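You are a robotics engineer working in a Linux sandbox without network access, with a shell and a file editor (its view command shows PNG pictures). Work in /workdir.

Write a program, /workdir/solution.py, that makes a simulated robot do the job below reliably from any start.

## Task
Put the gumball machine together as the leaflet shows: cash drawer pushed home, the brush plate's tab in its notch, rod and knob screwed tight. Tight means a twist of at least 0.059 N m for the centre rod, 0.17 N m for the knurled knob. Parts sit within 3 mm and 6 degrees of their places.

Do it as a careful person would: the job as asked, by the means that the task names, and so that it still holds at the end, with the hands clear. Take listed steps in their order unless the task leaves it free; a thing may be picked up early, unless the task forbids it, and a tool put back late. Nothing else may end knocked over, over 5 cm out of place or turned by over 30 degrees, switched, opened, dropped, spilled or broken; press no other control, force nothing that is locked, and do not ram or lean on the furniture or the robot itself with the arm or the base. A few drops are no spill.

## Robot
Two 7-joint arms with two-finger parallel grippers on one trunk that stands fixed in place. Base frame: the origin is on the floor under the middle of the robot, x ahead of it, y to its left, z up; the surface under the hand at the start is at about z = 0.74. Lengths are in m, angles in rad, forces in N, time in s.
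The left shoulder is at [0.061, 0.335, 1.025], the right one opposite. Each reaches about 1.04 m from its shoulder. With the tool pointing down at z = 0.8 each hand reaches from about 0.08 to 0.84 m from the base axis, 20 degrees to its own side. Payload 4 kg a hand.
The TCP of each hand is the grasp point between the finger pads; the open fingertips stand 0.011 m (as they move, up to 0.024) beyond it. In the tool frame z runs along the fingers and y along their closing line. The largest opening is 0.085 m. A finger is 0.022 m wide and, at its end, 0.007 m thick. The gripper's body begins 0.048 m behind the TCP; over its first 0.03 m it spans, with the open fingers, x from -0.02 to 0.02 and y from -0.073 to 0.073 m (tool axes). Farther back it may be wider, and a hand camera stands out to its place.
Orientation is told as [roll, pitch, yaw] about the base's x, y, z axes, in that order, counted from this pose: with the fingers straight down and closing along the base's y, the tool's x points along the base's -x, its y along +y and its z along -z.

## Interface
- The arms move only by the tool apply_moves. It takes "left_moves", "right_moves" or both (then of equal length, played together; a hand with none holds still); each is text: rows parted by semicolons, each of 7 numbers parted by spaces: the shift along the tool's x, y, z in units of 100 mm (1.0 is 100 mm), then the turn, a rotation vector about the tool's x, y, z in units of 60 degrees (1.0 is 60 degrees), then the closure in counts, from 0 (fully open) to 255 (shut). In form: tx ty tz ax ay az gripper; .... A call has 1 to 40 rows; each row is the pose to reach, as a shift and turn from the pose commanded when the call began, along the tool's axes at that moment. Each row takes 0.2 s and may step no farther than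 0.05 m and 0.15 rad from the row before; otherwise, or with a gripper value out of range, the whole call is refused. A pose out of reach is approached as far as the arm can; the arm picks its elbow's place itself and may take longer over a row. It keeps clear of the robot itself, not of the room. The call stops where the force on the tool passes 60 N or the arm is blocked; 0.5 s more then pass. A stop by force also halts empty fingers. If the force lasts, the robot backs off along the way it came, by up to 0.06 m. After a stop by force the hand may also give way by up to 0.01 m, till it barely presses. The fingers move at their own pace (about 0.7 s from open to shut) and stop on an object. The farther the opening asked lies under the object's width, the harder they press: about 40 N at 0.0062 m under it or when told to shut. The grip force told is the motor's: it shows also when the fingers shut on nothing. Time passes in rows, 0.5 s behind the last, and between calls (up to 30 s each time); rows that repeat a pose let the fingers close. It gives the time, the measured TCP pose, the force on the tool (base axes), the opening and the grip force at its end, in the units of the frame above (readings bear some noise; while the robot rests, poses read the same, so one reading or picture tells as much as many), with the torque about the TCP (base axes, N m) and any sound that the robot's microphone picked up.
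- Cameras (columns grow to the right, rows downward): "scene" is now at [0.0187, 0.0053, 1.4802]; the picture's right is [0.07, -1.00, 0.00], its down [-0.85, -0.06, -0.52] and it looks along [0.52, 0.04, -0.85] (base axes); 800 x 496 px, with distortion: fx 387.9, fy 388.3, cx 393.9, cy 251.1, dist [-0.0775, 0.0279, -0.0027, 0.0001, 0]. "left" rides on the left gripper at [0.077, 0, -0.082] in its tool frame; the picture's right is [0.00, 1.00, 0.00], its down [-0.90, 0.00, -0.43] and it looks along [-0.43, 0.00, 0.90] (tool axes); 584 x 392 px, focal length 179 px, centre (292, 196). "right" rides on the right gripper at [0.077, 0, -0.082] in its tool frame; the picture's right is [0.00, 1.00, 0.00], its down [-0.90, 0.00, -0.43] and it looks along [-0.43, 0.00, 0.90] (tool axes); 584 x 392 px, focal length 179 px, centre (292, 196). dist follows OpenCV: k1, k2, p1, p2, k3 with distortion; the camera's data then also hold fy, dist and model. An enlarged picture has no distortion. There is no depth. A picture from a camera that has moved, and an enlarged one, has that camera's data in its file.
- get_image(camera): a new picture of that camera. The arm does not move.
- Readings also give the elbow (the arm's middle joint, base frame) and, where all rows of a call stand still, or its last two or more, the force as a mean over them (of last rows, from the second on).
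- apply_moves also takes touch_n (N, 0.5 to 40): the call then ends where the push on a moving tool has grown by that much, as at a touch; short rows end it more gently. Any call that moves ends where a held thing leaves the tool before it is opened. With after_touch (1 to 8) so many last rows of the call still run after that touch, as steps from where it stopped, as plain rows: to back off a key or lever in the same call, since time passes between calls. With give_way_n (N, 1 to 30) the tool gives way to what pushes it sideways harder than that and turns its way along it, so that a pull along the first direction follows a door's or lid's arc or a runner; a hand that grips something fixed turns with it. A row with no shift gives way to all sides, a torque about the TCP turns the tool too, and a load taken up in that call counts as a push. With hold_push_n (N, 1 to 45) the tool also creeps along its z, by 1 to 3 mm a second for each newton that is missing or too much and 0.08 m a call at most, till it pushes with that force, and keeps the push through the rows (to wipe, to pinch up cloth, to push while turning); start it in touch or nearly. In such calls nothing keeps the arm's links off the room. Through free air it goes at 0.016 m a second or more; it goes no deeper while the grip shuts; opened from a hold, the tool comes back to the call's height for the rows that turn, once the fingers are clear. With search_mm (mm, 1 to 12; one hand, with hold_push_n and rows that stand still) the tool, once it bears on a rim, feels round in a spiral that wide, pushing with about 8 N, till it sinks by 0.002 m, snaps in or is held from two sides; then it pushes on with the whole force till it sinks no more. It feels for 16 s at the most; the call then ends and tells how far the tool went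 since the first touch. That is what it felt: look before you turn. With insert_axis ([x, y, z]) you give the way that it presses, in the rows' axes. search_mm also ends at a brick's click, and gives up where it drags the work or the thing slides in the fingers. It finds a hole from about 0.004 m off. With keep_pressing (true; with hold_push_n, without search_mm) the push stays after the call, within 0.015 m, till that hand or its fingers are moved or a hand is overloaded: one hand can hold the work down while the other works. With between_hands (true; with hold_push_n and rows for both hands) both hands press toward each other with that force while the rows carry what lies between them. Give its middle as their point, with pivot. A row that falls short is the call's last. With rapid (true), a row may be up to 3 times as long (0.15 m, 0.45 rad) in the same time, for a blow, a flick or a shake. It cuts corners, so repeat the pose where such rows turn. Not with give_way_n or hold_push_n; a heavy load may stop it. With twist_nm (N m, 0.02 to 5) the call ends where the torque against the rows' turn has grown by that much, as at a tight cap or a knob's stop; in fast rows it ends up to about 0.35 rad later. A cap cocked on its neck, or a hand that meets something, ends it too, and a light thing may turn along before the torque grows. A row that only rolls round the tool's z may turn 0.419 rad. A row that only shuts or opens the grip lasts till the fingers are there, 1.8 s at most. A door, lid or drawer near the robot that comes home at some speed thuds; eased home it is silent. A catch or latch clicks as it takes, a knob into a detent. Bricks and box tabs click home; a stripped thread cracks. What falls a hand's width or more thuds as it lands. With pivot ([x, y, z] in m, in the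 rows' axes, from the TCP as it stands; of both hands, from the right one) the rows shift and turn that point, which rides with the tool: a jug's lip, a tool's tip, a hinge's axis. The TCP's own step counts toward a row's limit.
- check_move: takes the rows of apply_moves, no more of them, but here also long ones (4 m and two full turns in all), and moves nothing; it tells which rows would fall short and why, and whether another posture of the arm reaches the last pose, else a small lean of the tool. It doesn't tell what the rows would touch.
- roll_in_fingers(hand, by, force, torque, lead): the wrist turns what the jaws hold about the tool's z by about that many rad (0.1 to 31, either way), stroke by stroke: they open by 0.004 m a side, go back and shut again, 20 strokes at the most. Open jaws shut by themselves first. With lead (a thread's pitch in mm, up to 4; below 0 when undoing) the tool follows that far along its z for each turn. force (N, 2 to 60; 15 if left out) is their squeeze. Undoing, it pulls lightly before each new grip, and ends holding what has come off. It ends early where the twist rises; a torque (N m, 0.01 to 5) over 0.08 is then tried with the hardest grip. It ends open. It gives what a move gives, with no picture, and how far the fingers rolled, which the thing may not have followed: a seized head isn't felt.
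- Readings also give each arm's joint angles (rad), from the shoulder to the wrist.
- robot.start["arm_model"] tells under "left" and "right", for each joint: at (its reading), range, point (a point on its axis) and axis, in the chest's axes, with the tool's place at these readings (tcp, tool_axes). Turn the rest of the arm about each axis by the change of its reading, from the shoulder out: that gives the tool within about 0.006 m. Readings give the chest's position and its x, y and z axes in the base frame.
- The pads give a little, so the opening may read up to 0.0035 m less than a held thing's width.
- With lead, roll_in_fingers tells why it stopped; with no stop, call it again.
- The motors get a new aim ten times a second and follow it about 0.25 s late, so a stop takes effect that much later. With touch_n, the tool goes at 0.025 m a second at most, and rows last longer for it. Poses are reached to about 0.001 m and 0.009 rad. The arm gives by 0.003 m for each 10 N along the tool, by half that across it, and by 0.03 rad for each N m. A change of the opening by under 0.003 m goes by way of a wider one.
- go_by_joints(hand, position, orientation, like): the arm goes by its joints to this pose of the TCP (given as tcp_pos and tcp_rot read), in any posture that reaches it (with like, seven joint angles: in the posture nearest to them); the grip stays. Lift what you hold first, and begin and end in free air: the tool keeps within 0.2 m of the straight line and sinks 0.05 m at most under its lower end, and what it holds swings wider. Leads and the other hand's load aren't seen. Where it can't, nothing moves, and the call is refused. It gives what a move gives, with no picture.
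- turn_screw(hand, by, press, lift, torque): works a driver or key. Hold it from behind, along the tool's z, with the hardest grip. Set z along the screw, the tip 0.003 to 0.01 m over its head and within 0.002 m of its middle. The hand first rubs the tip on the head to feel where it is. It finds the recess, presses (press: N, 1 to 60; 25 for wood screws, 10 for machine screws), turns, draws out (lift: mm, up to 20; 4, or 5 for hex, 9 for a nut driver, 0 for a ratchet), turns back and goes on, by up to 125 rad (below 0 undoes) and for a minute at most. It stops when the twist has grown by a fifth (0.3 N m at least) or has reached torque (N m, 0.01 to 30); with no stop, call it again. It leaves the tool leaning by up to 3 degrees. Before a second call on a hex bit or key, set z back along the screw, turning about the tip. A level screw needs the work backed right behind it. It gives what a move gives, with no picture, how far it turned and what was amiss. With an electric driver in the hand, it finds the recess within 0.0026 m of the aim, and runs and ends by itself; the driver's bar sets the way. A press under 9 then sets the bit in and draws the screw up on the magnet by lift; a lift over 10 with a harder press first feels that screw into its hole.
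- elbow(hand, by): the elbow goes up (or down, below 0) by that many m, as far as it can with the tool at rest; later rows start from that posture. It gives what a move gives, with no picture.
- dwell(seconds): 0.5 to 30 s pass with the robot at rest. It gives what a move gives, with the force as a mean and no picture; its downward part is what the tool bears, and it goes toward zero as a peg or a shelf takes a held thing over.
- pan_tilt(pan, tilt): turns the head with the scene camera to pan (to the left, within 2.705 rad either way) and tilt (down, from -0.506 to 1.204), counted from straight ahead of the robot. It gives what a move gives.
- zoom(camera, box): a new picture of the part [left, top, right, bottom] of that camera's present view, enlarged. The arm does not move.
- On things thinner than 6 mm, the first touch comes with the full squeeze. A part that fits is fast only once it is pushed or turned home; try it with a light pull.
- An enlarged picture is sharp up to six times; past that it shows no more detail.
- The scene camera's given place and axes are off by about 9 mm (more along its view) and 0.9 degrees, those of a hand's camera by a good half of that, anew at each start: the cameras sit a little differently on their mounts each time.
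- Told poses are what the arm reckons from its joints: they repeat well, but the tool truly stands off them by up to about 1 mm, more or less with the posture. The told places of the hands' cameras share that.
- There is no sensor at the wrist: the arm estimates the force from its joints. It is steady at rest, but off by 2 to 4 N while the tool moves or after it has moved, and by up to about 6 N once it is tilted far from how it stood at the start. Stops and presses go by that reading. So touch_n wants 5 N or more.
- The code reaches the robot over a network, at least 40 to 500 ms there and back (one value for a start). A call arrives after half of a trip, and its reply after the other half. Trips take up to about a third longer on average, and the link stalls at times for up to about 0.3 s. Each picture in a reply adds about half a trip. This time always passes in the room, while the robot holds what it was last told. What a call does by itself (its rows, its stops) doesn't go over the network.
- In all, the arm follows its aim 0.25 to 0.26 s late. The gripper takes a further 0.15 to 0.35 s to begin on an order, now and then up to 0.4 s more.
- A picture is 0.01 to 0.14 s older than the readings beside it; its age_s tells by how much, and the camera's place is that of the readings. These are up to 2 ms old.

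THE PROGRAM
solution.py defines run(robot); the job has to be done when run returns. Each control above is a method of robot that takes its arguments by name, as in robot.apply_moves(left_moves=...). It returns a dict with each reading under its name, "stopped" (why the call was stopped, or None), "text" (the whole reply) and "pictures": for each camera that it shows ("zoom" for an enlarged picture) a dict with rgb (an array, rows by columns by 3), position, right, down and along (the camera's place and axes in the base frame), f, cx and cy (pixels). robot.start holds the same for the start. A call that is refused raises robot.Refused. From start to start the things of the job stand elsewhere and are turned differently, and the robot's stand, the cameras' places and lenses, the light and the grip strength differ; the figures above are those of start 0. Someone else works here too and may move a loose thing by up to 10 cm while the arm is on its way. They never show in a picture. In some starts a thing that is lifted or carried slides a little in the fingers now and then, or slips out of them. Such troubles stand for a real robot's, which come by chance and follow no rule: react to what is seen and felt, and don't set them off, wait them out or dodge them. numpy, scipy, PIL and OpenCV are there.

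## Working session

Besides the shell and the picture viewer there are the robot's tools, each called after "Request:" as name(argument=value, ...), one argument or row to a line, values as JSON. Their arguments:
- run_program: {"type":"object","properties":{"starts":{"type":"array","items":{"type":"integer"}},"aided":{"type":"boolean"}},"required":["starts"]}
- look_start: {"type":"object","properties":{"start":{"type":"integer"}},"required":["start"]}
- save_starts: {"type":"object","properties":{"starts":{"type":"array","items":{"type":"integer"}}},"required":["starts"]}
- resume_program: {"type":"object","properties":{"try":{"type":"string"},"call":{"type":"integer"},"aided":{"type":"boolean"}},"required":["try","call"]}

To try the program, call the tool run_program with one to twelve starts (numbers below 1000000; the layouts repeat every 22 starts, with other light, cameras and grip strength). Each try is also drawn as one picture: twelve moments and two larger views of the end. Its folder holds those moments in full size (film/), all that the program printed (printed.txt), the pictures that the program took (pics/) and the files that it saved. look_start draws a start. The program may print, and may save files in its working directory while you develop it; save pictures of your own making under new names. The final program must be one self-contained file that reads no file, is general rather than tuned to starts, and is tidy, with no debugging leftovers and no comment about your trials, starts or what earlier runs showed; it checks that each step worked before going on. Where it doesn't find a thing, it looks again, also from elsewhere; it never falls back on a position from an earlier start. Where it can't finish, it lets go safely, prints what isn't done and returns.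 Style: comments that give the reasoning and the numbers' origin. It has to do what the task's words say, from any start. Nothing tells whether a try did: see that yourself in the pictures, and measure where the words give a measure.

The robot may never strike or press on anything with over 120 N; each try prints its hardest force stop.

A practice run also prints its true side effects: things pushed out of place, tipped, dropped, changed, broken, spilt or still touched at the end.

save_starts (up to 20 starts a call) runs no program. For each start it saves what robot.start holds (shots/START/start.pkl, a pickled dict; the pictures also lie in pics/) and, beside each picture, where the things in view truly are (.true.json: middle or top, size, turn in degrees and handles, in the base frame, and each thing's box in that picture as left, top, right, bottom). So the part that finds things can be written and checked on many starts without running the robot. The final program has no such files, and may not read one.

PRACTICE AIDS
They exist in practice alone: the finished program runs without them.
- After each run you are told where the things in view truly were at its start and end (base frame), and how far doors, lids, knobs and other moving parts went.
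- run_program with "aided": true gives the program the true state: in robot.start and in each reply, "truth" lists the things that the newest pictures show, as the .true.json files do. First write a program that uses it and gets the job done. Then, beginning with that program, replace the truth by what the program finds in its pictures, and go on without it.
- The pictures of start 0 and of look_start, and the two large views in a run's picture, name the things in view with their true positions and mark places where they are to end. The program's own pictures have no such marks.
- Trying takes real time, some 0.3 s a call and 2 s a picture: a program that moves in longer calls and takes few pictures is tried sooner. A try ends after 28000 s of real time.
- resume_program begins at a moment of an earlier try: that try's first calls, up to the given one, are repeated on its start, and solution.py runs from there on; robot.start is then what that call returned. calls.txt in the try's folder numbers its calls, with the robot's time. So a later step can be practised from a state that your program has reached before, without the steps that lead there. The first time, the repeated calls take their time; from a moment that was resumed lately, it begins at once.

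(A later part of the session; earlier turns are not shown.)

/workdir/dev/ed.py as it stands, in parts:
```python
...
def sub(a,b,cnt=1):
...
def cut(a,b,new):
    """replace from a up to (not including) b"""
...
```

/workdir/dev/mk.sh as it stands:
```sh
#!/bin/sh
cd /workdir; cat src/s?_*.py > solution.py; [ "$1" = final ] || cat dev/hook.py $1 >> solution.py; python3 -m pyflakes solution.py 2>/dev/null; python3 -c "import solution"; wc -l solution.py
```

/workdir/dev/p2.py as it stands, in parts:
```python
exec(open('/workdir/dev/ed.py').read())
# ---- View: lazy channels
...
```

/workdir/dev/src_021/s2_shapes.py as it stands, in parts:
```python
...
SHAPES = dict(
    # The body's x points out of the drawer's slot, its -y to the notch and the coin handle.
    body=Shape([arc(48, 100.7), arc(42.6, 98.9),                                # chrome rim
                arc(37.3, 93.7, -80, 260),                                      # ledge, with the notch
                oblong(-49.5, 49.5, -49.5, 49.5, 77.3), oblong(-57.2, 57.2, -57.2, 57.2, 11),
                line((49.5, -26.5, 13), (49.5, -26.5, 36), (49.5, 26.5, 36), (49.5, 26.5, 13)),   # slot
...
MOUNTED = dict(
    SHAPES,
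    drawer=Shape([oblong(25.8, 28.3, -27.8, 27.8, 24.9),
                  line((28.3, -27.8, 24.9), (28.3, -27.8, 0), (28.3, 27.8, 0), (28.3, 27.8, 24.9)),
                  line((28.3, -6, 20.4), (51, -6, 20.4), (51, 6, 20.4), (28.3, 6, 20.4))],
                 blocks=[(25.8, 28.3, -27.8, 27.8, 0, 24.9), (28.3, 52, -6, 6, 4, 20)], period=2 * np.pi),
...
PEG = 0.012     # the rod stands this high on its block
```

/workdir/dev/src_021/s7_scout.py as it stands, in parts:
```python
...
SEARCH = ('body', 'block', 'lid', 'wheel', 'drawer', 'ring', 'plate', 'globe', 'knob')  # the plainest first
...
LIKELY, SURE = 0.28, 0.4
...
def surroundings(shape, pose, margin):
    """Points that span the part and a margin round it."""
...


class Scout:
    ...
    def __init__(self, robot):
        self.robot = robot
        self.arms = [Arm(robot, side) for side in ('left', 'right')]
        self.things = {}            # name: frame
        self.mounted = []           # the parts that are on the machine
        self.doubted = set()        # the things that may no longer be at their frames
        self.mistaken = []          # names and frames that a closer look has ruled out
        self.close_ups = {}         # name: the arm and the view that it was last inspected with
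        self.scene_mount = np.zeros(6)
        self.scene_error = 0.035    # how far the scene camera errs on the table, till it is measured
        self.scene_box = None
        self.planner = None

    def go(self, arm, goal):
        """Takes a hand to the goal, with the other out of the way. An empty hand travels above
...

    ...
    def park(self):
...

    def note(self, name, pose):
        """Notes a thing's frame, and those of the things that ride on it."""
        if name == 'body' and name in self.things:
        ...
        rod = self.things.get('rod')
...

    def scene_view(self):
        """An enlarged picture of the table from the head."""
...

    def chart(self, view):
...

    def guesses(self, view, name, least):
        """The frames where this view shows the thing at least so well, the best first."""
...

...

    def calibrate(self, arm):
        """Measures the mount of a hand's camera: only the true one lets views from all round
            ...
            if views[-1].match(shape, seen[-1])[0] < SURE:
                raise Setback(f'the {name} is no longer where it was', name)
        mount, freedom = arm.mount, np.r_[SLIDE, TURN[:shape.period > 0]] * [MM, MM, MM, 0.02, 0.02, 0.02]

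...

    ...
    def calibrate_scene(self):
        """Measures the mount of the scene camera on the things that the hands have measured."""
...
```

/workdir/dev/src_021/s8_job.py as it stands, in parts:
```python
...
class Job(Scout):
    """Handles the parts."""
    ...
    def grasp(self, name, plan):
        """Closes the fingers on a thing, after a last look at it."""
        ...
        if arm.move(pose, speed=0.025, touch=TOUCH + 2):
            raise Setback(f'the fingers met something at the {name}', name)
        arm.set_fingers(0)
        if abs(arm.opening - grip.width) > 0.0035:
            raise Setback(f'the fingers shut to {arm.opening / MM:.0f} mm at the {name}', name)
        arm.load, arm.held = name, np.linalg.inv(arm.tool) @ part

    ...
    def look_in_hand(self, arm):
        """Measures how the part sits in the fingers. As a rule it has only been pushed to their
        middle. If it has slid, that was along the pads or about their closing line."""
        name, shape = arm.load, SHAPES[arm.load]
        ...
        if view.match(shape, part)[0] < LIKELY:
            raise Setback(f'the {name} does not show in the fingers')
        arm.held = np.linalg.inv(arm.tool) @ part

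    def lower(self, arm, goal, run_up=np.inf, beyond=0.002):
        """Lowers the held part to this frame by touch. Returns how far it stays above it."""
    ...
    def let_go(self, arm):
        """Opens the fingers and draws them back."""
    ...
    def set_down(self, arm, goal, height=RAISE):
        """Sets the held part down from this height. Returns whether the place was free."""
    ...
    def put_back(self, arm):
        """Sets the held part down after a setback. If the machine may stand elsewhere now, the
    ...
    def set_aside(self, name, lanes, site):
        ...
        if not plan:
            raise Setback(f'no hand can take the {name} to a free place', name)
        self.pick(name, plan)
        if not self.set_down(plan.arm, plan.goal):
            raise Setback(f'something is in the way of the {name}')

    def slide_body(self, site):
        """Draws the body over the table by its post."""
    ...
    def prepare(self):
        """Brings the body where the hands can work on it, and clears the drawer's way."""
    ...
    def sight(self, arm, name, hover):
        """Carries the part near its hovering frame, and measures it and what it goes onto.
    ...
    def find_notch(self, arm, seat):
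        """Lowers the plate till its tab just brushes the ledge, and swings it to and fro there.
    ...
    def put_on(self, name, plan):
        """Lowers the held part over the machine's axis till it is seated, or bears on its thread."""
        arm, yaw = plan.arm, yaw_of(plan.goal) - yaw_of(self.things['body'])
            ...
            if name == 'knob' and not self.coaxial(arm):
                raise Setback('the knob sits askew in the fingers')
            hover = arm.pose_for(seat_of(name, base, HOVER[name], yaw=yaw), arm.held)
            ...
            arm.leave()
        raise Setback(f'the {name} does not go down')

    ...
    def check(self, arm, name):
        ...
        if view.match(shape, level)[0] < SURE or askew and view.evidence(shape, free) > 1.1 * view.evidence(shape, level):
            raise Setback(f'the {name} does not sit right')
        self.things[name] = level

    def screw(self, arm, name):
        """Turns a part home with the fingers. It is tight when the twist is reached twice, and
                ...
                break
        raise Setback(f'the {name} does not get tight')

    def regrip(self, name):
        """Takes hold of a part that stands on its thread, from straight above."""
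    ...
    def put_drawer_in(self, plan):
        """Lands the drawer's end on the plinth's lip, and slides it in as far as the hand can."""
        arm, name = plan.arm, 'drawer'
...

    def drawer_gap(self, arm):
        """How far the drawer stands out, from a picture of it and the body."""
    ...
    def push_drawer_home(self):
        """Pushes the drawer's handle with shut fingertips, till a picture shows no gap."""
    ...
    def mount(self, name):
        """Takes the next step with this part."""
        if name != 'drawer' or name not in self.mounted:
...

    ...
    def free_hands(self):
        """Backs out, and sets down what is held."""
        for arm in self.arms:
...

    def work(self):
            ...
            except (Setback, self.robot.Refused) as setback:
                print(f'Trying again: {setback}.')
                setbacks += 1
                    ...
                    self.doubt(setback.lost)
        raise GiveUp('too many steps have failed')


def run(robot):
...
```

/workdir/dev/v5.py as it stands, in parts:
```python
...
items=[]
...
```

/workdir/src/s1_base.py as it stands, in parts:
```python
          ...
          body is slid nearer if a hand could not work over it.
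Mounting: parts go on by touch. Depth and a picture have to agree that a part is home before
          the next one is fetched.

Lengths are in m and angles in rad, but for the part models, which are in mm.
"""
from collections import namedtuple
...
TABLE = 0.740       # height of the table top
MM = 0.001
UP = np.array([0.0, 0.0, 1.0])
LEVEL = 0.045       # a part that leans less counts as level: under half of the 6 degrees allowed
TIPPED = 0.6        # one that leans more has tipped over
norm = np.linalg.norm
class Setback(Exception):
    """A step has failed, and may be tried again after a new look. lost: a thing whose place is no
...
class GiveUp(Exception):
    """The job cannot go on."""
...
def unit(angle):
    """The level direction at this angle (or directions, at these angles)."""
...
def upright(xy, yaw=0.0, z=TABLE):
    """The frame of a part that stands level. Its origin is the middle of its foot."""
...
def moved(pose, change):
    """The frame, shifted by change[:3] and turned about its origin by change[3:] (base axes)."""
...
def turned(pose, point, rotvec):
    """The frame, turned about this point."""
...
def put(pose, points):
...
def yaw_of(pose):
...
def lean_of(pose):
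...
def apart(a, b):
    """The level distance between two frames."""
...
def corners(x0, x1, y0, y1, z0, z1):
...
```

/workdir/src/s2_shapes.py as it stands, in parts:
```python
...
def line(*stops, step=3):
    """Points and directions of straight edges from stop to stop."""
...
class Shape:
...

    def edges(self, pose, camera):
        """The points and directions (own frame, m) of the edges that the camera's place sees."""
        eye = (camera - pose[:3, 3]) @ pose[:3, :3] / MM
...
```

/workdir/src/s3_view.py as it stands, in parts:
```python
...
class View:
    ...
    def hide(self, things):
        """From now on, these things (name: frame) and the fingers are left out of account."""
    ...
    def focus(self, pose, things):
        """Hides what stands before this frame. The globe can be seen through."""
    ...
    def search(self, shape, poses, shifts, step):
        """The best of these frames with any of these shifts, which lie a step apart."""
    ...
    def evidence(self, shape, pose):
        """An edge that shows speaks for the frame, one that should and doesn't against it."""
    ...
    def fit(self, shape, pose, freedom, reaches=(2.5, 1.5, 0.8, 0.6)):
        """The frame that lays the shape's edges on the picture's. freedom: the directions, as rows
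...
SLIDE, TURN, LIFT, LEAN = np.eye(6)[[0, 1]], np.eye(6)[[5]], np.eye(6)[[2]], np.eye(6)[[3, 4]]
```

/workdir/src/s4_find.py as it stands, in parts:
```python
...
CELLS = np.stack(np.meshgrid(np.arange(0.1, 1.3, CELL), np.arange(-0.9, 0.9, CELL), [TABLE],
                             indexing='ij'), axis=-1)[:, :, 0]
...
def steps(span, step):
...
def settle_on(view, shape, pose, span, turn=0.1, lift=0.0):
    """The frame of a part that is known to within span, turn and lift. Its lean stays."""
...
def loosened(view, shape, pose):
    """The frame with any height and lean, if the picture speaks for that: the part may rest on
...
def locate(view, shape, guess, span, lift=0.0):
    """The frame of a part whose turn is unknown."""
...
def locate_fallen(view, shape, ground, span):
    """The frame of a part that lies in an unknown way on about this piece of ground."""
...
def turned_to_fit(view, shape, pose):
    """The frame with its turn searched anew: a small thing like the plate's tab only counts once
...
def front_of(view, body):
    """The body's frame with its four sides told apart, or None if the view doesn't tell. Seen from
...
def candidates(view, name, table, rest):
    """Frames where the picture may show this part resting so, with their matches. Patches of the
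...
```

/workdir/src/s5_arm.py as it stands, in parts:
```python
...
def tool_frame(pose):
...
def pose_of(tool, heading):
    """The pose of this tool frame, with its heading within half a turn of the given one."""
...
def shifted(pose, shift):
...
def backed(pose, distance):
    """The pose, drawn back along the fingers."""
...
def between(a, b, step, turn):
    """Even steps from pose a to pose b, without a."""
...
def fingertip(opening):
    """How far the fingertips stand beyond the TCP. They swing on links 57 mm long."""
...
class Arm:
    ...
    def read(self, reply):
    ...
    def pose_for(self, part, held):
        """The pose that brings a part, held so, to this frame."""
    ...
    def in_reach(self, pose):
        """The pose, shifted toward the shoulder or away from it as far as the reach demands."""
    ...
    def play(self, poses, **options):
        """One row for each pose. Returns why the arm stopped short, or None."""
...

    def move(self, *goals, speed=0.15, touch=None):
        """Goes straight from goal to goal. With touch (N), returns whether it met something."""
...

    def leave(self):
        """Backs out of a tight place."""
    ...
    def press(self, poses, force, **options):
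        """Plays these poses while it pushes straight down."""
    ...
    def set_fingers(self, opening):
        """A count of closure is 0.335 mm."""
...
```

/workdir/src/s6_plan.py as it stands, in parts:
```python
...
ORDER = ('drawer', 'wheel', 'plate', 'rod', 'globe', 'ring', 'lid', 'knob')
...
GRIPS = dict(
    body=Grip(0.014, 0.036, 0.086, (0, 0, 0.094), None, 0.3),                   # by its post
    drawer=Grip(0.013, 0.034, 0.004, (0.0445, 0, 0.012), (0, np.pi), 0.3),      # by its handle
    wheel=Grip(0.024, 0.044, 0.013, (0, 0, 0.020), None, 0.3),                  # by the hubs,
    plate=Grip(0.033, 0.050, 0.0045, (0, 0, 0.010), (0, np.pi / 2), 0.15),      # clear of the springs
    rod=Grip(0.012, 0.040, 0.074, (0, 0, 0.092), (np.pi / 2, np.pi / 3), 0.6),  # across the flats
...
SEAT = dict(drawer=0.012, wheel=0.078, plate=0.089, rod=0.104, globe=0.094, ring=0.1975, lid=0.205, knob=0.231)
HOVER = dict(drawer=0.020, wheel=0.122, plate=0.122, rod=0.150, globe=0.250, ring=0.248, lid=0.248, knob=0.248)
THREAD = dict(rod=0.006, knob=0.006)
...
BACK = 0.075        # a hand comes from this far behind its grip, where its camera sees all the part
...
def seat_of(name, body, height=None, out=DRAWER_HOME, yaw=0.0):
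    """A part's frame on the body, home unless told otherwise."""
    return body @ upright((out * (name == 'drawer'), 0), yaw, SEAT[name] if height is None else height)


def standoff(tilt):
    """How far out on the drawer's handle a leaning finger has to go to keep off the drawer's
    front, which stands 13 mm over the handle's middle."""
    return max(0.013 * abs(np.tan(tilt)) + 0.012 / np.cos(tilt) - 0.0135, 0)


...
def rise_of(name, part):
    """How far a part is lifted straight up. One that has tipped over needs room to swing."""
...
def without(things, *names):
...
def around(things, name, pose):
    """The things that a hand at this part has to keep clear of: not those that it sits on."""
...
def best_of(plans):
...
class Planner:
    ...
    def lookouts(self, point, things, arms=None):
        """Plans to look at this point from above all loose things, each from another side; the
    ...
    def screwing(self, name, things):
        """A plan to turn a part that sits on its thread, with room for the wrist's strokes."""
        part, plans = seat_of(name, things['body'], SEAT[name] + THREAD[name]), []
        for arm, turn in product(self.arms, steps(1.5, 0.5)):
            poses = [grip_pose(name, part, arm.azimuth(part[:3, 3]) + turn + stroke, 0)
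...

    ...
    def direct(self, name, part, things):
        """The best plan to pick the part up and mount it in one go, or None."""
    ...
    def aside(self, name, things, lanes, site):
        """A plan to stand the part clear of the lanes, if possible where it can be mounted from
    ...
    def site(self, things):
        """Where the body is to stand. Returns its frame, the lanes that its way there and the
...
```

View /workdir/start0/pics/000_scene.png

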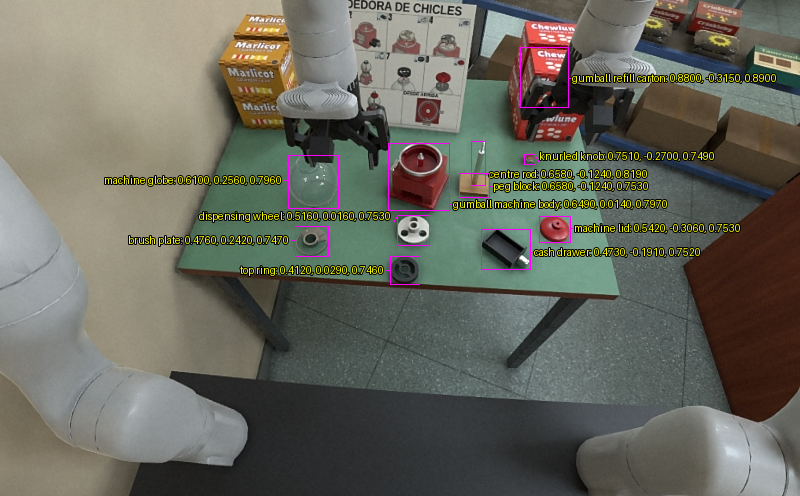

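```bash
cd /workdir; cp -r src dev/src_mid; cat > dev/edit_a.py <<'EOF'
exec(open('/workdir/dev/ed.py').read())

# ---- shapes
sub('''    def edges(self, pose, camera):
''','''    def ground(self, pose):
        """The level frame under the part's middle, at the height of its lowest point."""
        return upright(put(pose, self.middle), z=put(pose, self.hull)[:, 2].min())

    def edges(self, pose, camera):
''')

# ---- planner
sub('''        part, plans = seat_of(name, things['body'], SEAT[name] + THREAD[name]), []
''','''        part, plans = things[name], []
''')
sub('''    return body @ upright((out * (name == 'drawer'), 0), yaw, SEAT[name] if height is None else height)

''','''    return body @ upright((out * (name == 'drawer'), 0), yaw, SEAT[name] if height is None else height)


def landing_of(name, body, yaw=0.0):
    """A part's frame when it has been lowered onto the body, and is not yet screwed."""
    return seat_of(name, body, SEAT[name] + THREAD.get(name, 0), yaw=yaw)

''')

# ---- scout
sub('''        self.mistaken = []          # names and frames that a closer look has ruled out
''','''        self.fallen = set()         # those that may no longer stand level on the table
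        self.missed = set()         # those that a hunt has not found
        self.mistaken = []          # names and frames that a closer look has ruled out
''')
cut('''    def note(self, name, pose):''','''    def scene_view(self):''','''    def look_at(self, point, arms=None):
        """Takes a hand to where it sees this point from above. Returns its arm."""
        plan = best_of(self.planner.lookouts(point, self.things, arms))
        if not plan:
            raise Setback('no hand can look at the machine', 'body')
        self.go(plan.arm, plan.grip)
        return plan.arm

    def pegged(self):
        """Whether the rod stands on its block, as it does at first."""
        if 'rod' not in self.things:
            return True
        rod = self.things['rod']
        return ('rod' not in self.fallen and abs(rod[2, 3] - TABLE - PEG) < MM
                and apart(rod, self.things.get('block', rod)) < 0.01)

    def over_machine(self, name, pose):
        """Whether a part at this frame is on the machine, or would fall onto it."""
        ground = SHAPES[name].ground(pose)
        return ground[2, 3] > TABLE + 0.06 and apart(ground, self.things['body']) < 0.1

    def note(self, name, pose):
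        """Notes a thing's frame, and those of the things that ride on it."""
        if name == 'body' and name in self.things:
            change = pose @ np.linalg.inv(self.things[name])
            self.things.update({part: change @ self.things[part] for part in self.mounted})
        if name == 'block' and self.pegged():
            self.things['rod'] = moved(pose, np.r_[PEG * UP, 0, 0, 0])
        self.things[name] = pose

    def doubt(self, name, dropped=None):
        """Has a thing looked for at the next survey. Till then it is steered round where it was,
        or under the frame that it has dropped from."""
        if name == 'rod' and self.pegged():
            self.doubted.add('block')
        if name in self.mounted:
            self.mounted.remove(name)
            dropped = self.things[name]
        if dropped is not None and name in ORDER:
            ground = SHAPES[name].ground(dropped)
            ground[2, 3] = TABLE + PEG * (apart(ground, self.things['block']) < 0.03)
            self.things[name] = landing_of(name, self.things['body']) if self.over_machine(name, dropped) else ground
            self.fallen.add(name)
        self.doubted.add(name)
        self.mistaken = [entry for entry in self.mistaken if entry[0] not in self.doubted]

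''')
cut('''    def guesses(self, view, name, least):''','''    def calibrate(self, arm):''','''    def ruled_out(self, name, pose):
        middle = SHAPES[name].middle
        return any(name == other and norm(put(pose, middle) - put(place, middle)) < 0.015
                   for other, place in self.mistaken)

    def guesses(self, view, name, least):
        """The frames where this view shows the thing at least so well, the best first."""
        view.hide(without(self.things, name, *(self.mounted if name == 'body' else ['rod'] * (name == 'block'))))
        found = [entry for rest in SHAPES[name].rests[:None if name in self.fallen else 1]
                 for entry in candidates(view, name, self.planner.table, rest)]
        return [pose for match, pose in sorted(found, key=lambda entry: -entry[0])
                if match > least and not self.ruled_out(name, pose)][:3]

    def sightings(self, view, name):
        """Where the head sees a thing, unless that is where it is known to be; the best first."""
        shape, known, match = SHAPES[name], self.things.get(name), 0
        if name == 'rod' and (self.pegged() or name not in self.doubted):
            return []       # too thin for the head to watch
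        if name in self.fallen and name in self.doubted:
            return [known] * bool(self.over_machine(name, known)) + self.guesses(view, name, LIKELY)
        if known is not None:
            view.focus(known, self.things)
            match = view.match(shape, settle_on(view, shape, known, 0.003 + self.scene_error))[0]
        return self.guesses(view, name, max(LIKELY, match + 0.1)) if match < SURE else []

    def survey(self):
        """Looks over the table. What is new, has moved or is in doubt is then inspected by a hand."""
        view = self.scene_view()
        self.chart(view)
        self.doubted |= set(SEARCH) - set(self.things)
        known, news = dict(self.things), {}
        for name in (*SEARCH, 'rod'):
            news[name] = [] if name in self.mounted else self.sightings(view, name)
            if news[name]:
                self.note(name, news[name][0])
        if not any(news.values()) and not self.doubted:
            return
        self.chart(view)
        for name, poses in news.items():
            if poses and not any(self.inspect(name, pose) for pose in poses):
                if name in known:
                    self.note(name, known[name])
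                else:
                    del self.things[name]
            if name in self.doubted:
                self.hunt(name)
        self.chart(view)

    def inspect(self, name, guess):
        """Has a hand look at the thing from above. Returns whether it is there."""
        if self.ruled_out(name, guess):
            return False
        pose = self.measure_fallen(name, guess) if name in self.fallen else self.measure(name, guess)
        if pose is None:
            self.mistaken.append((name, guess))
            return False
        self.note(name, pose)
        self.doubted.discard(name)
        self.missed.discard(name)
        # A part that stands on its thread may be held by it, and is not lifted off again.
        if name in THREAD and self.over_machine(name, pose) and lean_of(pose) < LEVEL:
            landing = landing_of(name, self.things['body'])
            if apart(pose, landing) < 0.003 and pose[2, 3] < landing[2, 3] + 0.002:
                self.mounted.append(name)
                self.fallen.discard(name)
        return True

    def measure(self, name, guess):
        """The frame of a thing that stands level near the guess, or None."""
        # Under the globe the body hardly shows, but the machine's top marks its axis as well.
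        mark = name
        if name == 'body' and 'globe' in self.mounted:
            mark = 'lid' if 'lid' in self.mounted else 'rod'
        shape, aim = (SHAPES[name], guess) if mark == name else (MOUNTED[mark], seat_of(mark, guess))
        span = 0.012 + self.scene_error
        for plan in self.planner.lookouts(put(aim, shape.height * UP), self.things):
            self.go(plan.arm, plan.grip)
            view = plan.arm.view(surroundings(shape, aim, span))
            view.focus(aim, without(self.things, name, *self.mounted))
            # Till a camera's mount is measured, its height is off as well.
            pose = locate(view, shape, aim, span, 0.02 * (not plan.arm.calibrated))
            if view.match(shape, pose)[0] < SURE:
                break
            if mark in ('body', 'plate'):
                pose = front_of(view, pose) if mark == 'body' else turned_to_fit(view, shape, pose)
            if pose is not None:
                self.close_ups[mark] = (plan.arm, view)
                return upright(pose[:2, 3], yaw_of(pose if mark == name else guess), guess[2, 3])
        return None

    def measure_fallen(self, name, guess):
        """The frame of a part that lies in any way near the guess, or None."""
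        shape, span = SHAPES[name], 0.03
        ground, reach = shape.ground(guess), span + max(shape.radius, shape.height / 2)
        for plan in self.planner.lookouts(put(ground, shape.middle), self.things)[:1]:
            self.go(plan.arm, plan.grip)
            view = plan.arm.view(put(ground, corners(-reach, reach, -reach, reach, 0, shape.height)))
            view.hide(around(self.things, name, ground))
            pose = locate_fallen(view, shape, ground, span)
            match, shown = view.match(shape, pose)
            if match > SURE and shown > 0.4:
                return turned_to_fit(view, shape, pose) if name == 'plate' else pose
        return None

    def hunt(self, name):
        """Looks with the hands for a thing: where it was, and from there all over the table."""
        spots = CELLS[::50, ::50][self.planner.table.top[::50, ::50] > -0.04]
        if name in self.things:
            if self.inspect(name, self.things[name]):
                return
            self.fallen |= {name} & set(ORDER)
            start = self.things[name][:3, 3]
        else:       # what the head has never seen is most likely behind the body
            start = self.things['body'][:3, 3] * [1.15, 1.15, 1] if 'body' in self.things else spots.mean(axis=0)
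        for spot in sorted(spots, key=lambda spot: norm(spot - start)):
            for plan in self.planner.lookouts(spot, self.things)[:1]:
                self.go(plan.arm, plan.grip)
                view = plan.arm.view(spot + corners(-0.15, 0.15, -0.15, 0.15, 0, 0))
                if any(self.inspect(name, pose) for pose in self.guesses(view, name, LIKELY)):
                    return
        if name in self.missed:
            raise GiveUp(f'the {name} is nowhere on the table')
        self.missed.add(name)
        raise Setback(f'the {name} is not to be found', name)

''')

# ---- job
cut('''BASE = dict(ring='globe\'''','''class Job(Scout):''','''BASE = dict(ring='rod', lid='rod', knob='lid')      # what a part is lined up with, if not the body
RUN_UP = dict(rod=0.012, globe=0.014, ring=0.018)   # these come down far before they can touch
# Two parts can catch on a ledge: the plate with its tab beside the notch, where it has a degree of
# play, and the ring with its hub on the rod's hexagon, where it has 1.2 mm. For each, the ledge's
# height over the seat, and the x, y and turns that lead off it.
LEDGES = dict(plate=(0.0047, [(0, 0, turn) for turn in (0, 0.05, -0.05, 0.05, -0.05, 0)]),
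              ring=(0.0035, [(0, 0, 0), *(0.0008 * unit(np.arange(12) * np.pi / 3)), (0, 0, 0)]))
# The twists to screw to: well over the 0.059 and 0.17 N m asked, since the arm only estimates them.
TWIST = dict(rod=0.12, knob=0.26)
TOUCH = 6           # N; the estimated force wanders by 2 to 4
DEEP = 0.0015       # a part that stops within this of its seat's height is down
SETBACKS = 14       # so many failed steps are made up for


''')
sub('''        self.prepared = False

''','''        self.site = None        # the body's frame, once that and the drawer's way are fit for work

''')
cut('''        part = settle_on(view, shape, known, 0.009, np.inf''','''    def lower(self, arm, goal''','''        part = settle_on(view, shape, known, 0.009, np.pi / 6 if name == 'rod' else 0.2)
        if name in self.fallen:
            part = loosened(view, shape, part)
        if view.match(shape, part)[0] < SURE:
            raise Setback(f'the {name} is no longer where it was', name)
        self.note(name, part)
        pose = pose_of(part @ np.linalg.inv(known) @ tool_frame(plan.grip), plan.grip[3])
        arm.move(backed(pose, BACK - 0.01), speed=0.05)
        arm.exit = [backed(pose, BACK)]
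        if arm.move(pose, speed=0.025, touch=TOUCH + 2):
            raise Setback(f'the fingers met something at the {name}', name, part)
        arm.set_fingers(0)
        if abs(arm.opening - grip.width) > 0.0035:
            raise Setback(f'the fingers shut to {arm.opening / MM:.0f} mm at the {name}', name, part)
        arm.load, arm.held = name, np.linalg.inv(arm.tool) @ part

    def pick(self, name, plan):
        """Grasps a part and lifts it clear. One that has fallen may be wedged, and is lifted by touch."""
        arm = plan.arm
        self.grasp(name, plan)
        part = self.things[name]
        rise = rise_of(name, part)
        if self.over_machine(name, part):
            rise = max(rise, TABLE + HOVER[name] - part[2, 3])
        clear = arm.in_reach(shifted(arm.pose, rise * UP))
        if arm.move(clear, speed=0.08, touch=2 * TOUCH if name in self.fallen else None):
            self.let_go(arm)
            raise Setback(f'the {name} is stuck', name, part)
        arm.exit = []
        self.fallen.discard(name)

    def look_in_hand(self, arm):
        """Measures how the part sits in the fingers. As a rule it has only been pushed to their
        middle. If it has slid, that was along the pads or about their closing line."""
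        name, shape, grip = arm.load, SHAPES[arm.load], GRIPS[arm.load]
        slack = shape.height - grip.low     # it can sink by this before it is lost
        view = arm.view(np.vstack([surroundings(shape, arm.tool @ arm.held, 0.008) - z * UP for z in (0, slack / 2)]))
        if name == 'rod':       # so thin that the margin of the fingers' mask would hide it
            view.hidden = np.zeros_like(view.hidden)
        before, across = arm.tool @ arm.held, arm.tool[:3, 1]
        level = np.r_[SLIDE, TURN[:shape.period > 0]]
        steady = view.fit(shape, before, level)
        swung = [turned(before, put(before, np.array(grip.point)), angle * across)
                 for angle in steps(0.5, min(0.05, 0.002 / shape.height))]
        shifts = np.array([x * np.cross(across, UP) - z * UP
                           for x, z in product(steps(0.012, 0.0015), np.arange(-0.006, slack, 0.0015))])
        slid = max((view.fit(shape, start, np.r_[level, LIFT, [np.r_[0, 0, 0, across]]])
                    for start in (steady, view.search(shape, swung, shifts, 0.0015))),
                   key=lambda pose: view.evidence(shape, pose))
        part = slid if view.evidence(shape, slid) > 1.1 * view.evidence(shape, steady) + 6 else steady
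        if view.match(shape, part)[0] < LIKELY:
            raise Setback(f'the {name} does not show in the fingers')
        arm.held = np.linalg.inv(arm.tool) @ part

''')
cut('''    def set_aside(self, name, lanes, site):''','''    def slide_body(self, site):''','''    def set_aside(self, name, lanes, site):
        """Takes a part to a better place, and turns it toward upright if it has tipped over."""
        tipped = lean_of(self.things[name]) > TIPPED
        plan = self.planner.aside(name, self.things, lanes, site)
        if not plan:
            raise Setback(f'no hand can take the {name} to a free place', name)
        self.pick(name, plan)
        if not self.set_down(plan.arm, plan.goal):
            raise Setback(f'something is in the way of the {name}')
        if tipped:      # it may have swung in the fingers, and tipped again
            self.doubt(name, plan.goal)

''')
sub('''        arm.move(shifted(arm.pose, site[:3, 3] - self.things['body'][:3, 3]), speed=0.04)
''','''        shift = site[:3, 3] - self.things['body'][:3, 3]
        arm.move(shifted(arm.pose, shift * (1 + 0.005 / norm(shift))), speed=0.04)     # the arm gives by 5 mm
''')
cut('''        site, lanes, blockers = self.planner.site(self.things)''','''    # ------------------------------------------------------------ mounting''','''        site, lanes, blockers = self.planner.site(without(self.things, *self.mounted))
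        self.done = []      # a drawer that is in already has to be checked again
        if blockers:
            self.set_aside(blockers[0], lanes, site)
        elif apart(site, self.things['body']) > MM:
            self.slide_body(site)
        else:
            self.site = site

''')
cut('''    def find_notch(self, arm, seat):''','''    def screw(self, arm, name):''','''    def pass_ledge(self, arm, seat):
        """Lowers the part till it just brushes its ledge, and moves it about there while it sinks
        by 2 mm. Pressed harder on the ledge, it would tip in the fingers."""
        height, moves = LEDGES[arm.load]
        stops = [seat @ upright((x, y), turn, height - depth)
                 for (x, y, turn), depth in zip(moves, np.linspace(-0.0005, 0.0015, len(moves)))]
        if self.lower(arm, stops[0], RUN_UP.get(arm.load, np.inf), beyond=0) < DEEP:
            poses = [arm.pose_for(stop, arm.held) for stop in stops]
            arm.play([pose for a, b in zip(poses, poses[1:]) for pose in between(a, b, 1, 0.02)])

    def put_on(self, name, plan):
        """Lowers the held part over the machine's axis till it is seated, or bears on its thread."""
        arm, yaw = plan.arm, yaw_of(plan.goal) - yaw_of(self.things['body'])
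        # A plate that has jammed has turned in the fingers, which its camera can't always see.
        for _ in range(1 if name == 'plate' else 3):
            base = self.sight(arm, name, seat_of(name, self.things['body'], HOVER[name], yaw=yaw))
            if name == 'knob' and not self.coaxial(arm):
                raise Setback('the knob sits askew in the fingers')
            hover, seat = arm.pose_for(seat_of(name, base, HOVER[name], yaw=yaw), arm.held), landing_of(name, base, yaw)
            self.go(arm, hover)
            arm.exit = [hover]
            if name in LEDGES:
                self.pass_ledge(arm, seat)
            short = self.lower(arm, seat, RUN_UP.get(name, np.inf))
            if short > DEEP and name not in LEDGES:
                arm.press([arm.pose] * 2, 6, search_mm=3)
                short = (arm.tool @ arm.held)[2, 3] - seat[2, 3]
            if short < DEEP:
                self.things[name] = seat
                self.mounted.append(name)
                return
            arm.leave()
        raise Setback(f'the {name} does not go down')

    @staticmethod
    def coaxial(arm):
        """Whether the held part would run true when the wrist turns, and is still well in the grip."""
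        grip = GRIPS[arm.load]
        off = put(arm.held, grip.low * UP) - fingertip(grip.width) * UP
        return norm(off[:2]) < 0.0012 and abs(off[2]) < 0.008 and arm.held[2, 2] < -np.cos(0.03)

    def sits_right(self, arm, name):
        """Whether this arm's camera shows the part level on its seat."""
        shape, seat = MOUNTED[name], self.things[name]
        view = arm.view(surroundings(shape, seat, 0.01))
        view.focus(seat, self.things)
        level = settle_on(view, shape, seat, 0.003, np.inf if name == 'rod' else 0.1)
        if view.match(shape, level)[0] < SURE or loosened(view, shape, level) is not level:
            return False
        self.things[name] = level
        return True

    def check(self, arm, name):
        """Looks at a mounted part from the hand that has let go of it and, in doubt, from elsewhere."""
        top = put(self.things[name], SHAPES[name].height * UP)
        if not (arm and self.sits_right(arm, name) or self.sits_right(self.look_at(top), name)):
            raise Setback(f'the {name} does not sit right', name)

''')
sub('''        raise Setback(f'the {name} does not get tight')
''','''        raise Setback(f'the {name} does not get tight', name)
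''')
sub('''    def put_drawer_in(self, plan):
        """Lands the drawer's end on the plinth's lip, and slides it in as far as the hand can."""
        arm, name = plan.arm, 'drawer'
        self.pick(name, plan)
''','''    def put_drawer_in(self, arm):
        """Lands the drawer's end on the plinth's lip, and slides it in as far as the hand can."""
        name = 'drawer'
''')
sub('''                self.mounted.append(name)
                self.let_go(arm)
                return
''','''                self.mounted.append(name)
                return
''')
sub('''        lookouts = self.planner.lookouts(put(planned, np.array([0.07, 0, 0.03])), self.things, [arm])
''','')
sub('''            self.go(arm, lookouts[0].grip)
            gap = self.drawer_gap(arm)
''','''            gap = self.drawer_gap(self.look_at(put(planned, np.array([0.07, 0, 0.03])), [arm]))
''')
cut('''    def mount(self, name):''','''def run(robot):''','''    def mount(self, name):
        """Takes the next step with this part."""
        arm, part = None, self.things[name]
        if name not in self.mounted:
            plan = self.planner.direct(name, part, self.things) if lean_of(part) < TIPPED else None
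            if not plan:
                self.set_aside(name, np.zeros((0, 5)), self.things['body'])
                return
            arm = plan.arm
            self.pick(name, plan)
            if name == 'drawer':
                self.put_drawer_in(arm)
            else:
                self.put_on(name, plan)
            if name not in THREAD or not self.coaxial(arm):
                self.let_go(arm)
        if name in THREAD:
            arm = arm if arm and arm.load else self.regrip(name)
            self.screw(arm, name)
        if name == 'drawer':
            self.push_drawer_home()
        else:
            self.check(arm, name)
        self.done.append(name)

    # ------------------------------------------------------------ the whole

    def step(self):
        self.survey()
        if self.scene_error:
            for arm in self.arms:
                if not arm.calibrated:
                    self.calibrate(arm)
            self.calibrate_scene()
        # Till the wheel covers its post, a body that has been moved can be drawn back.
        elif self.site is None or len(self.mounted) < 2 and apart(self.site, self.things['body']) > 0.015:
            self.prepare()
        else:
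            self.mount(ORDER[len(self.done)])

    def free_hands(self):
        """Backs out, and sets down what is held."""
        for arm in self.arms:
            if arm.load in ('body', *self.mounted):
                self.let_go(arm)
            elif arm.load:
                arm.leave()
                self.put_back(arm)
            elif arm.exit or arm.closure == 255:
                arm.set_fingers(min(arm.opening + 0.012, 0.085))
                arm.leave()

    def work(self):
        setbacks = 0
        for _ in range(40 + SETBACKS):
            try:
                self.free_hands()
                if len(self.done) == len(ORDER):
                    self.park()
                    return
                self.step()
            except (Setback, self.robot.Refused) as setback:
                print(f'Trying again: {setback}.')
                if getattr(setback, 'lost', None):
                    self.doubt(setback.lost, setback.dropped)
                setbacks += 1
                if setbacks > SETBACKS:
                    break
        raise GiveUp('too many steps have failed')


''')
EOF
python3 dev/edit_a.py && sh dev/mk.sh final; cat dev/vt.py; cat dev/v4.py dev/v5.py
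```

```text
2051 solution.py
import pickle,sys,time
for f in ('s1_base','s2_shapes','s3_view','s4_find','s5_arm','s6_plan'): exec(open('/workdir/src/%s.py'%f).read())
exec(open('/workdir/dev/models.py').read())
np.set_printoptions(precision=3,suppress=True,linewidth=170)
def tpose(t):
    n=t['name'].split()[-1]; y=np.radians(t['yaw']); c=np.array(t['centre'])
    c=c+{'body':.006,'plate':.0027}.get(n,0)*unit(y+np.pi/2)
    return upright(c,y,t['foot_top_z'][0])
def drawv(v,pic,items,sc=1,gam=.75):
    im=(255*(pic['rgb'][:,:,::-1]/255.)**gam).astype(np.uint8); im=cv2.resize(im,None,fx=sc,fy=sc,interpolation=cv2.INTER_CUBIC)
    for s,T in items:
        px=v.project(s,T)[1]
        for u,ok in zip(px,v.sample(1-v.hidden,px)):
            if abs(u).max()<5000: cv2.circle(im,tuple(int(k) for k in ((u+.5)*sc-.5)*16),12,(0,255,255) if ok else (255,0,255),-1,cv2.LINE_AA,4)
    return im
def mosaic(ims,n,fn='/workdir/pics/m1.png',size=None):
    size=size or ims[0].shape[1::-1]; ims=[cv2.resize(i,size,interpolation=cv2.INTER_AREA) for i in ims]
    while len(ims)%n: ims.append(ims[0]*0)
    cv2.imwrite(fn,np.vstack([np.hstack(ims[i:i+n]) for i in range(0,len(ims),n)]))
def adjust(name,views,poses,group,free,dims,mounts=None,reaches=(2,1.2,.8,.6),turn=True):
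    """views[i] shows poses[group[i]]; refine dims and poses"""
    dims=dict(dims)
    for reach in reaches:
        S=build(name,dims); rows=[];res=[]
        for v,gi in zip(views,group):
            T=poses[gi]; sn=v.snap(S,T,reach*MM); m=v.misses(T,sn)
            J=np.zeros((len(m),len(free)+3*len(poses)))
            allp=S.edges(T,v.eye)[0]
            for k,f in enumerate(free):
                S2=build(name,{**dims,f:dims[f]+.02}); S2.tubes=S2.blocks=(); p2=S2.edges(T,v.eye)[0]
                from scipy.spatial import cKDTree
                dd,ii=cKDTree(p2).query(sn[0]); q=np.where(dd[:,None]<.06*MM,p2[ii],sn[0])
                J[:,k]=(v.misses(T,(q,*sn[1:]))-m)/.02
            for k,e in enumerate(([MM,0,0,0,0,0],[0,MM,0,0,0,0],[0,0,0,0,0,.02*turn])):
                J[:,len(free)+3*gi+k]=(v.misses(moved(T,np.array(e)*.01),sn)-m)/.01
            rows.append(J);res.append(m)
        J=np.vstack(rows);m=np.concatenate(res); x=np.zeros(J.shape[1])
        for it in range(15):
            w=1/(1+((m+J@x)/(reach/3))**2); x=-np.linalg.solve((J.T*w)@J+.05*np.eye(len(x)),(J.T*w)@m)
        for k,f in enumerate(free): dims[f]+=x[k]
        poses=[moved(T,np.r_[x[len(free)+3*i:][:2]*MM,0,0,0,x[len(free)+3*i+2]*.02*turn]) for i,T in enumerate(poses)]
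    print(name,'med %.3f'%np.median(abs(m+J@x)),' '.join('%s=%.2f'%(f,dims[f]) for f in free))
    return dims,poses
exec(open('/workdir/dev/lv.py').read())
np.set_printoptions(precision=2,linewidth=220)
items=[]
for r in ('021_start22','021_start23','021_start29','021_start32'):
    L=load(r)
    for n,e in L.items():
        for nm,m,T in e.get('fits',[]):
            if nm=='globe' and e.get('why') in ('grasp','look_in_hand','check','sight'):
                v,pic=view_of(e); items.append((r,n,e['why'],v,T))
S=SHAPES['globe']
def prof(v,T,rs,zs):
    return np.array([[v.match(Shape([arc(r,z,step=2)],tubes=[(0,.1,0,1)]),T)[0] for r in rs] for z in zs])
rs=np.arange(21,28,.5); zs=np.arange(106,115,.5)
rs2=np.arange(38,44,.5); zs2=np.arange(-1,7,1.)
A=0;B=0
for r,n,why,v,T in items:
    ms=[v.match(Shape([a],tubes=[(0,.1,0,1)]),T)[0] for a in (arc(26.1,109.4),arc(25.4,112.5),arc(41.6,1),arc(41.6,3))]
    ball=Shape([arc(1,0)],ball=S.ball); 
    print(r,n,why,np.array(ms),'ball %.2f'%v.match(ball,T)[0],'all %.2f'%v.match(S,T)[0])
    A=A+prof(v,T,rs,zs)/len(items); B=B+prof(v,T,rs2,zs2)/len(items)
print(rs);print(np.c_[zs,A]); print(rs2); print(np.c_[zs2,B])
exec(open('/workdir/dev/lv.py').read())
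np.set_printoptions(precision=2,linewidth=220)
items=[]
for r in ('021_start22','021_start23','021_start29','021_start32'):
    L=load(r)
    for n,e in L.items():
        for nm,m,T in e.get('fits',[]):
            if nm=='globe' and e.get('why') in ('grasp','look_in_hand','check','sight'):
                v,pic=view_of(e); items.append((r,n,e['why'],v,T,truths(e).get('globe')))
L=load('024_start23')
kw=dict(walls=[(41.5, 0, 8), (26.1, 100, 113)], ball=(57.7, 47.8, 8, 98),falls=[2.16])
V=dict(old=[arc(26.1,109.4),arc(25.4,112.5)],a=[arc(26.1,109.4),arc(25.4,112.5),arc(39,.3)],b=[arc(26.1,109.4),arc(26.1,111.5),arc(23,113),arc(39,.3)],c=[arc(26.1,109.4),arc(26.1,111.5),arc(23,113),arc(39,.3),arc(41.6,3,step=5)],d=[arc(26.1,111.5),arc(23,113),arc(39,.3)])
for k,ed in V.items():
    S=Shape(ed,**kw); ms=[];er=[]
    for r,n,why,v,T,t in items:
        U=settle_on(v,S,moved(T,np.r_[.002,-.002,0,0,0,0]),.006); ms.append(v.match(S,U)[0]); er.append(norm(U[:2,3]-t['centre'][:2])*1000)
    print(k,'match',np.mean(ms).round(2),np.min(ms).round(2),'err',np.mean(er).round(2),np.max(er).round(2))
    for n in (116,119):
        e=L[n]; v,pic=view_of(e,np.array([-2.2,-0.5,9.9,-5.6,-2.3,3.7])*MM); c=truths(e)['globe']['centre']
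        Ts=[upright(c,y)@S.rests[1] for y in np.arange(0,6.28,.05)]
        T=v.search(S,Ts,np.array(list(product(steps(.012,.003),steps(.012,.003),[0]))),.003)
        T=v.fit(S,T,np.eye(6)); U=settle_on(v,S,upright(c),.02); print('   ',T[:3,3]*1000,lean_of(T).round(3),np.round(v.match(S,T),2),v.evidence(S,T).round(),'standing',np.round(v.match(S,U),2),v.evidence(S,U).round())
```

```bash
cd /workdir; cat > dev/edit_b.py <<'EOF'
exec(open('/workdir/dev/ed.py').read())
sub('''        clear = arm.in_reach(shifted(arm.pose, rise * UP))
        if arm.move(clear, speed=0.08, touch=2 * TOUCH if name in self.fallen else None):
''','''        if arm.move(shifted(arm.pose, rise * UP), speed=0.08, touch=2 * TOUCH * (name in self.fallen)):
''')
sub("def move(self, *goals, speed=0.15, touch=None):","def move(self, *goals, speed=0.15, touch=0):")
cut('''        raise GiveUp('too many steps have failed')''',None,'''        raise GiveUp('too many steps have failed')

    def retire(self):
        """Sets down what is held and takes the hands away, as far as that is possible."""
        for _ in range(3):
            with suppress(Setback, self.robot.Refused):
                self.free_hands()
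                self.park()
                return
        print('The hands could not be cleared.')


def run(robot):
    job = Job(robot)
    try:
        job.work()
        print('The gumball machine is put together.')
    except GiveUp as reason:
        print(f'Giving up: {reason}. Not done: {", ".join(ORDER[len(job.done):])}.')
        job.retire()
''')
sub('''Mounting: parts go on by touch. Depth and a picture have to agree that a part is home before
          the next one is fetched.
''','''Mounting: parts go on by touch. Depth and a picture have to agree that a part is home before
          the next one is fetched.
Mishaps:  a part that has been moved, or has slipped out of the fingers, is looked for again. If
          it has tipped over, it is stood up before it is mounted.
''')
EOF
python3 dev/edit_b.py && sh dev/mk.sh final; time python3 dev/t4.py 0 1 2 3 4 5 6 7 8 9 10 11
```

```text
2057 solution.py
0 body [0.647 0.008] yaw 161 shift [-0.1   0.06] ['wheel'] 2.3s
    aside wheel left cost 0.25 grip [ 0.52  0.02  0.78 -0.91  0.  ] goal [ 0.48 -0.06] 1.3s
    body grips 164 left
1 body [0.652 0.191] yaw 36 shift [0. 0.] [] 2.3s
    aside drawer right cost 2.48 grip [ 0.83 -0.15  0.77  0.49  0.45] goal [0.52 0.08] 0.8s
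    direct drawer left cost 1.15 grip [0.56 0.09 0.77 0.14 0.15] goal [0.75 0.26] 0.0s
    direct wheel left cost 0.60 grip [ 0.82  0.11  0.78 -0.29  0.3 ] goal [0.65 0.19] 0.0s
2 body [0.609 0.074] yaw -21 shift [-0.08 -0.02] [] 2.0s
    body grips 186 left
    direct drawer right cost 0.64 grip [ 0.57 -0.09  0.77 -0.35  0.  ] goal [0.64 0.01] 0.0s
    aside lid left cost 1.12 grip [ 0.76  0.04  0.78 -2.8  -0.3 ] goal [0.68 0.18] 0.8s
3 body [0.716 0.208] yaw -98 shift [-0.04 -0.02] [] 2.3s
    body grips 83 left
    direct drawer left cost 0.61 grip [ 0.51 -0.11  0.77 -0.77  0.  ] goal [0.66 0.07] 0.0s
    direct ring left cost 0.86 grip [ 0.76  0.07  0.76 -0.97  0.15] goal [0.68 0.19] 0.0s
    aside lid right cost 0.25 grip [ 0.71 -0.23  0.78  0.76  0.  ] goal [ 0.52 -0.1 ] 1.1s
4 body [0.659 0.185] yaw -42 shift [-0.06  0.02] [] 1.8s
    body grips 128 left
    direct drawer left cost 0.83 grip [ 0.47 -0.2   0.77 -3.16  0.  ] goal [0.69 0.13] 0.0s
    direct rod right cost 0.60 grip [ 0.7  -0.14  0.85 -0.02  0.3 ] goal [0.6  0.21] 0.1s
5 body [0.575 0.024] yaw -62 shift [-0.04 -0.02] [] 2.2s
    body grips 215 left
    aside ring left cost 1.12 grip [ 0.81 -0.01  0.76 -0.42  0.45] goal [0.66 0.12] 0.7s
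6 body [0.582 0.09 ] yaw 130 shift [0. 0.] ['wheel'] 2.1s
    aside wheel left cost 0.41 grip [ 0.43  0.19  0.78 -0.38  0.  ] goal [ 0.48 -0.22] 1.3s
7 body [0.686 0.102] yaw -165 shift [-0.06 -0.06] ['ring'] 2.9s
    aside ring left cost 0.07 grip [ 0.5   0.07  0.76 -0.54  0.  ] goal [0.48 0.14] 1.1s
    body grips 113 left
    direct rod right cost 0.91 grip [ 0.82 -0.04  0.85  0.86  0.45] goal [0.63 0.04] 0.0s
    aside globe left cost 1.77 grip [0.84 0.19 0.87 0.72 0.6 ] goal [0.68 0.24] 0.9s
    aside knob left cost 1.32 grip [ 0.57 -0.04  0.77 -2.13 -0.3 ] goal [ 0.52 -0.06] 1.0s
8 body [0.692 0.277] yaw 167 shift [0. 0.] [] 1.2s
    aside drawer right cost 1.08 grip [ 0.69 -0.04  0.77  0.03  0.  ] goal [ 0.54 -0.06] 2.2s
9 body [0.524 0.085] yaw -110 shift [0. 0.] [] 1.5s
    direct plate left cost 0.92 grip [0.46 0.35 0.77 1.61 0.  ] goal [0.52 0.08] 0.0s
    aside knob right cost 0.39 grip [ 0.75 -0.13  0.77  0.28  0.15] goal [ 0.68 -0.18] 0.4s
10 body [ 0.657 -0.05 ] yaw 38 shift [-0.12 -0.04] ['lid'] 2.4s
    aside lid left cost 0.14 grip [ 0.53 -0.13  0.78 -0.78  0.  ] goal [ 0.4  -0.18] 1.0s
    body grips 133 right
    direct drawer right cost 0.64 grip [ 0.46 -0.27  0.77  1.15  0.  ] goal [ 0.63 -0.02] 0.0s
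    aside plate left cost 1.61 grip [0.83 0.21 0.77 0.38 0.3 ] goal [0.66 0.1 ] 0.7s
    aside globe right cost 2.21 grip [ 0.91 -0.02  0.86  0.36  0.75] goal [0.68 0.1 ] 0.8s
11 body [ 0.547 -0.023] yaw -60 shift [-0.04  0.  ] [] 2.9s
    body grips 230 left
    direct drawer right cost 1.12 grip [ 0.48 -0.35  0.77  2.29  0.  ] goal [ 0.57 -0.13] 0.0s
real	0m49.963s
user	0m49.667s
sys	0m0.081s
```

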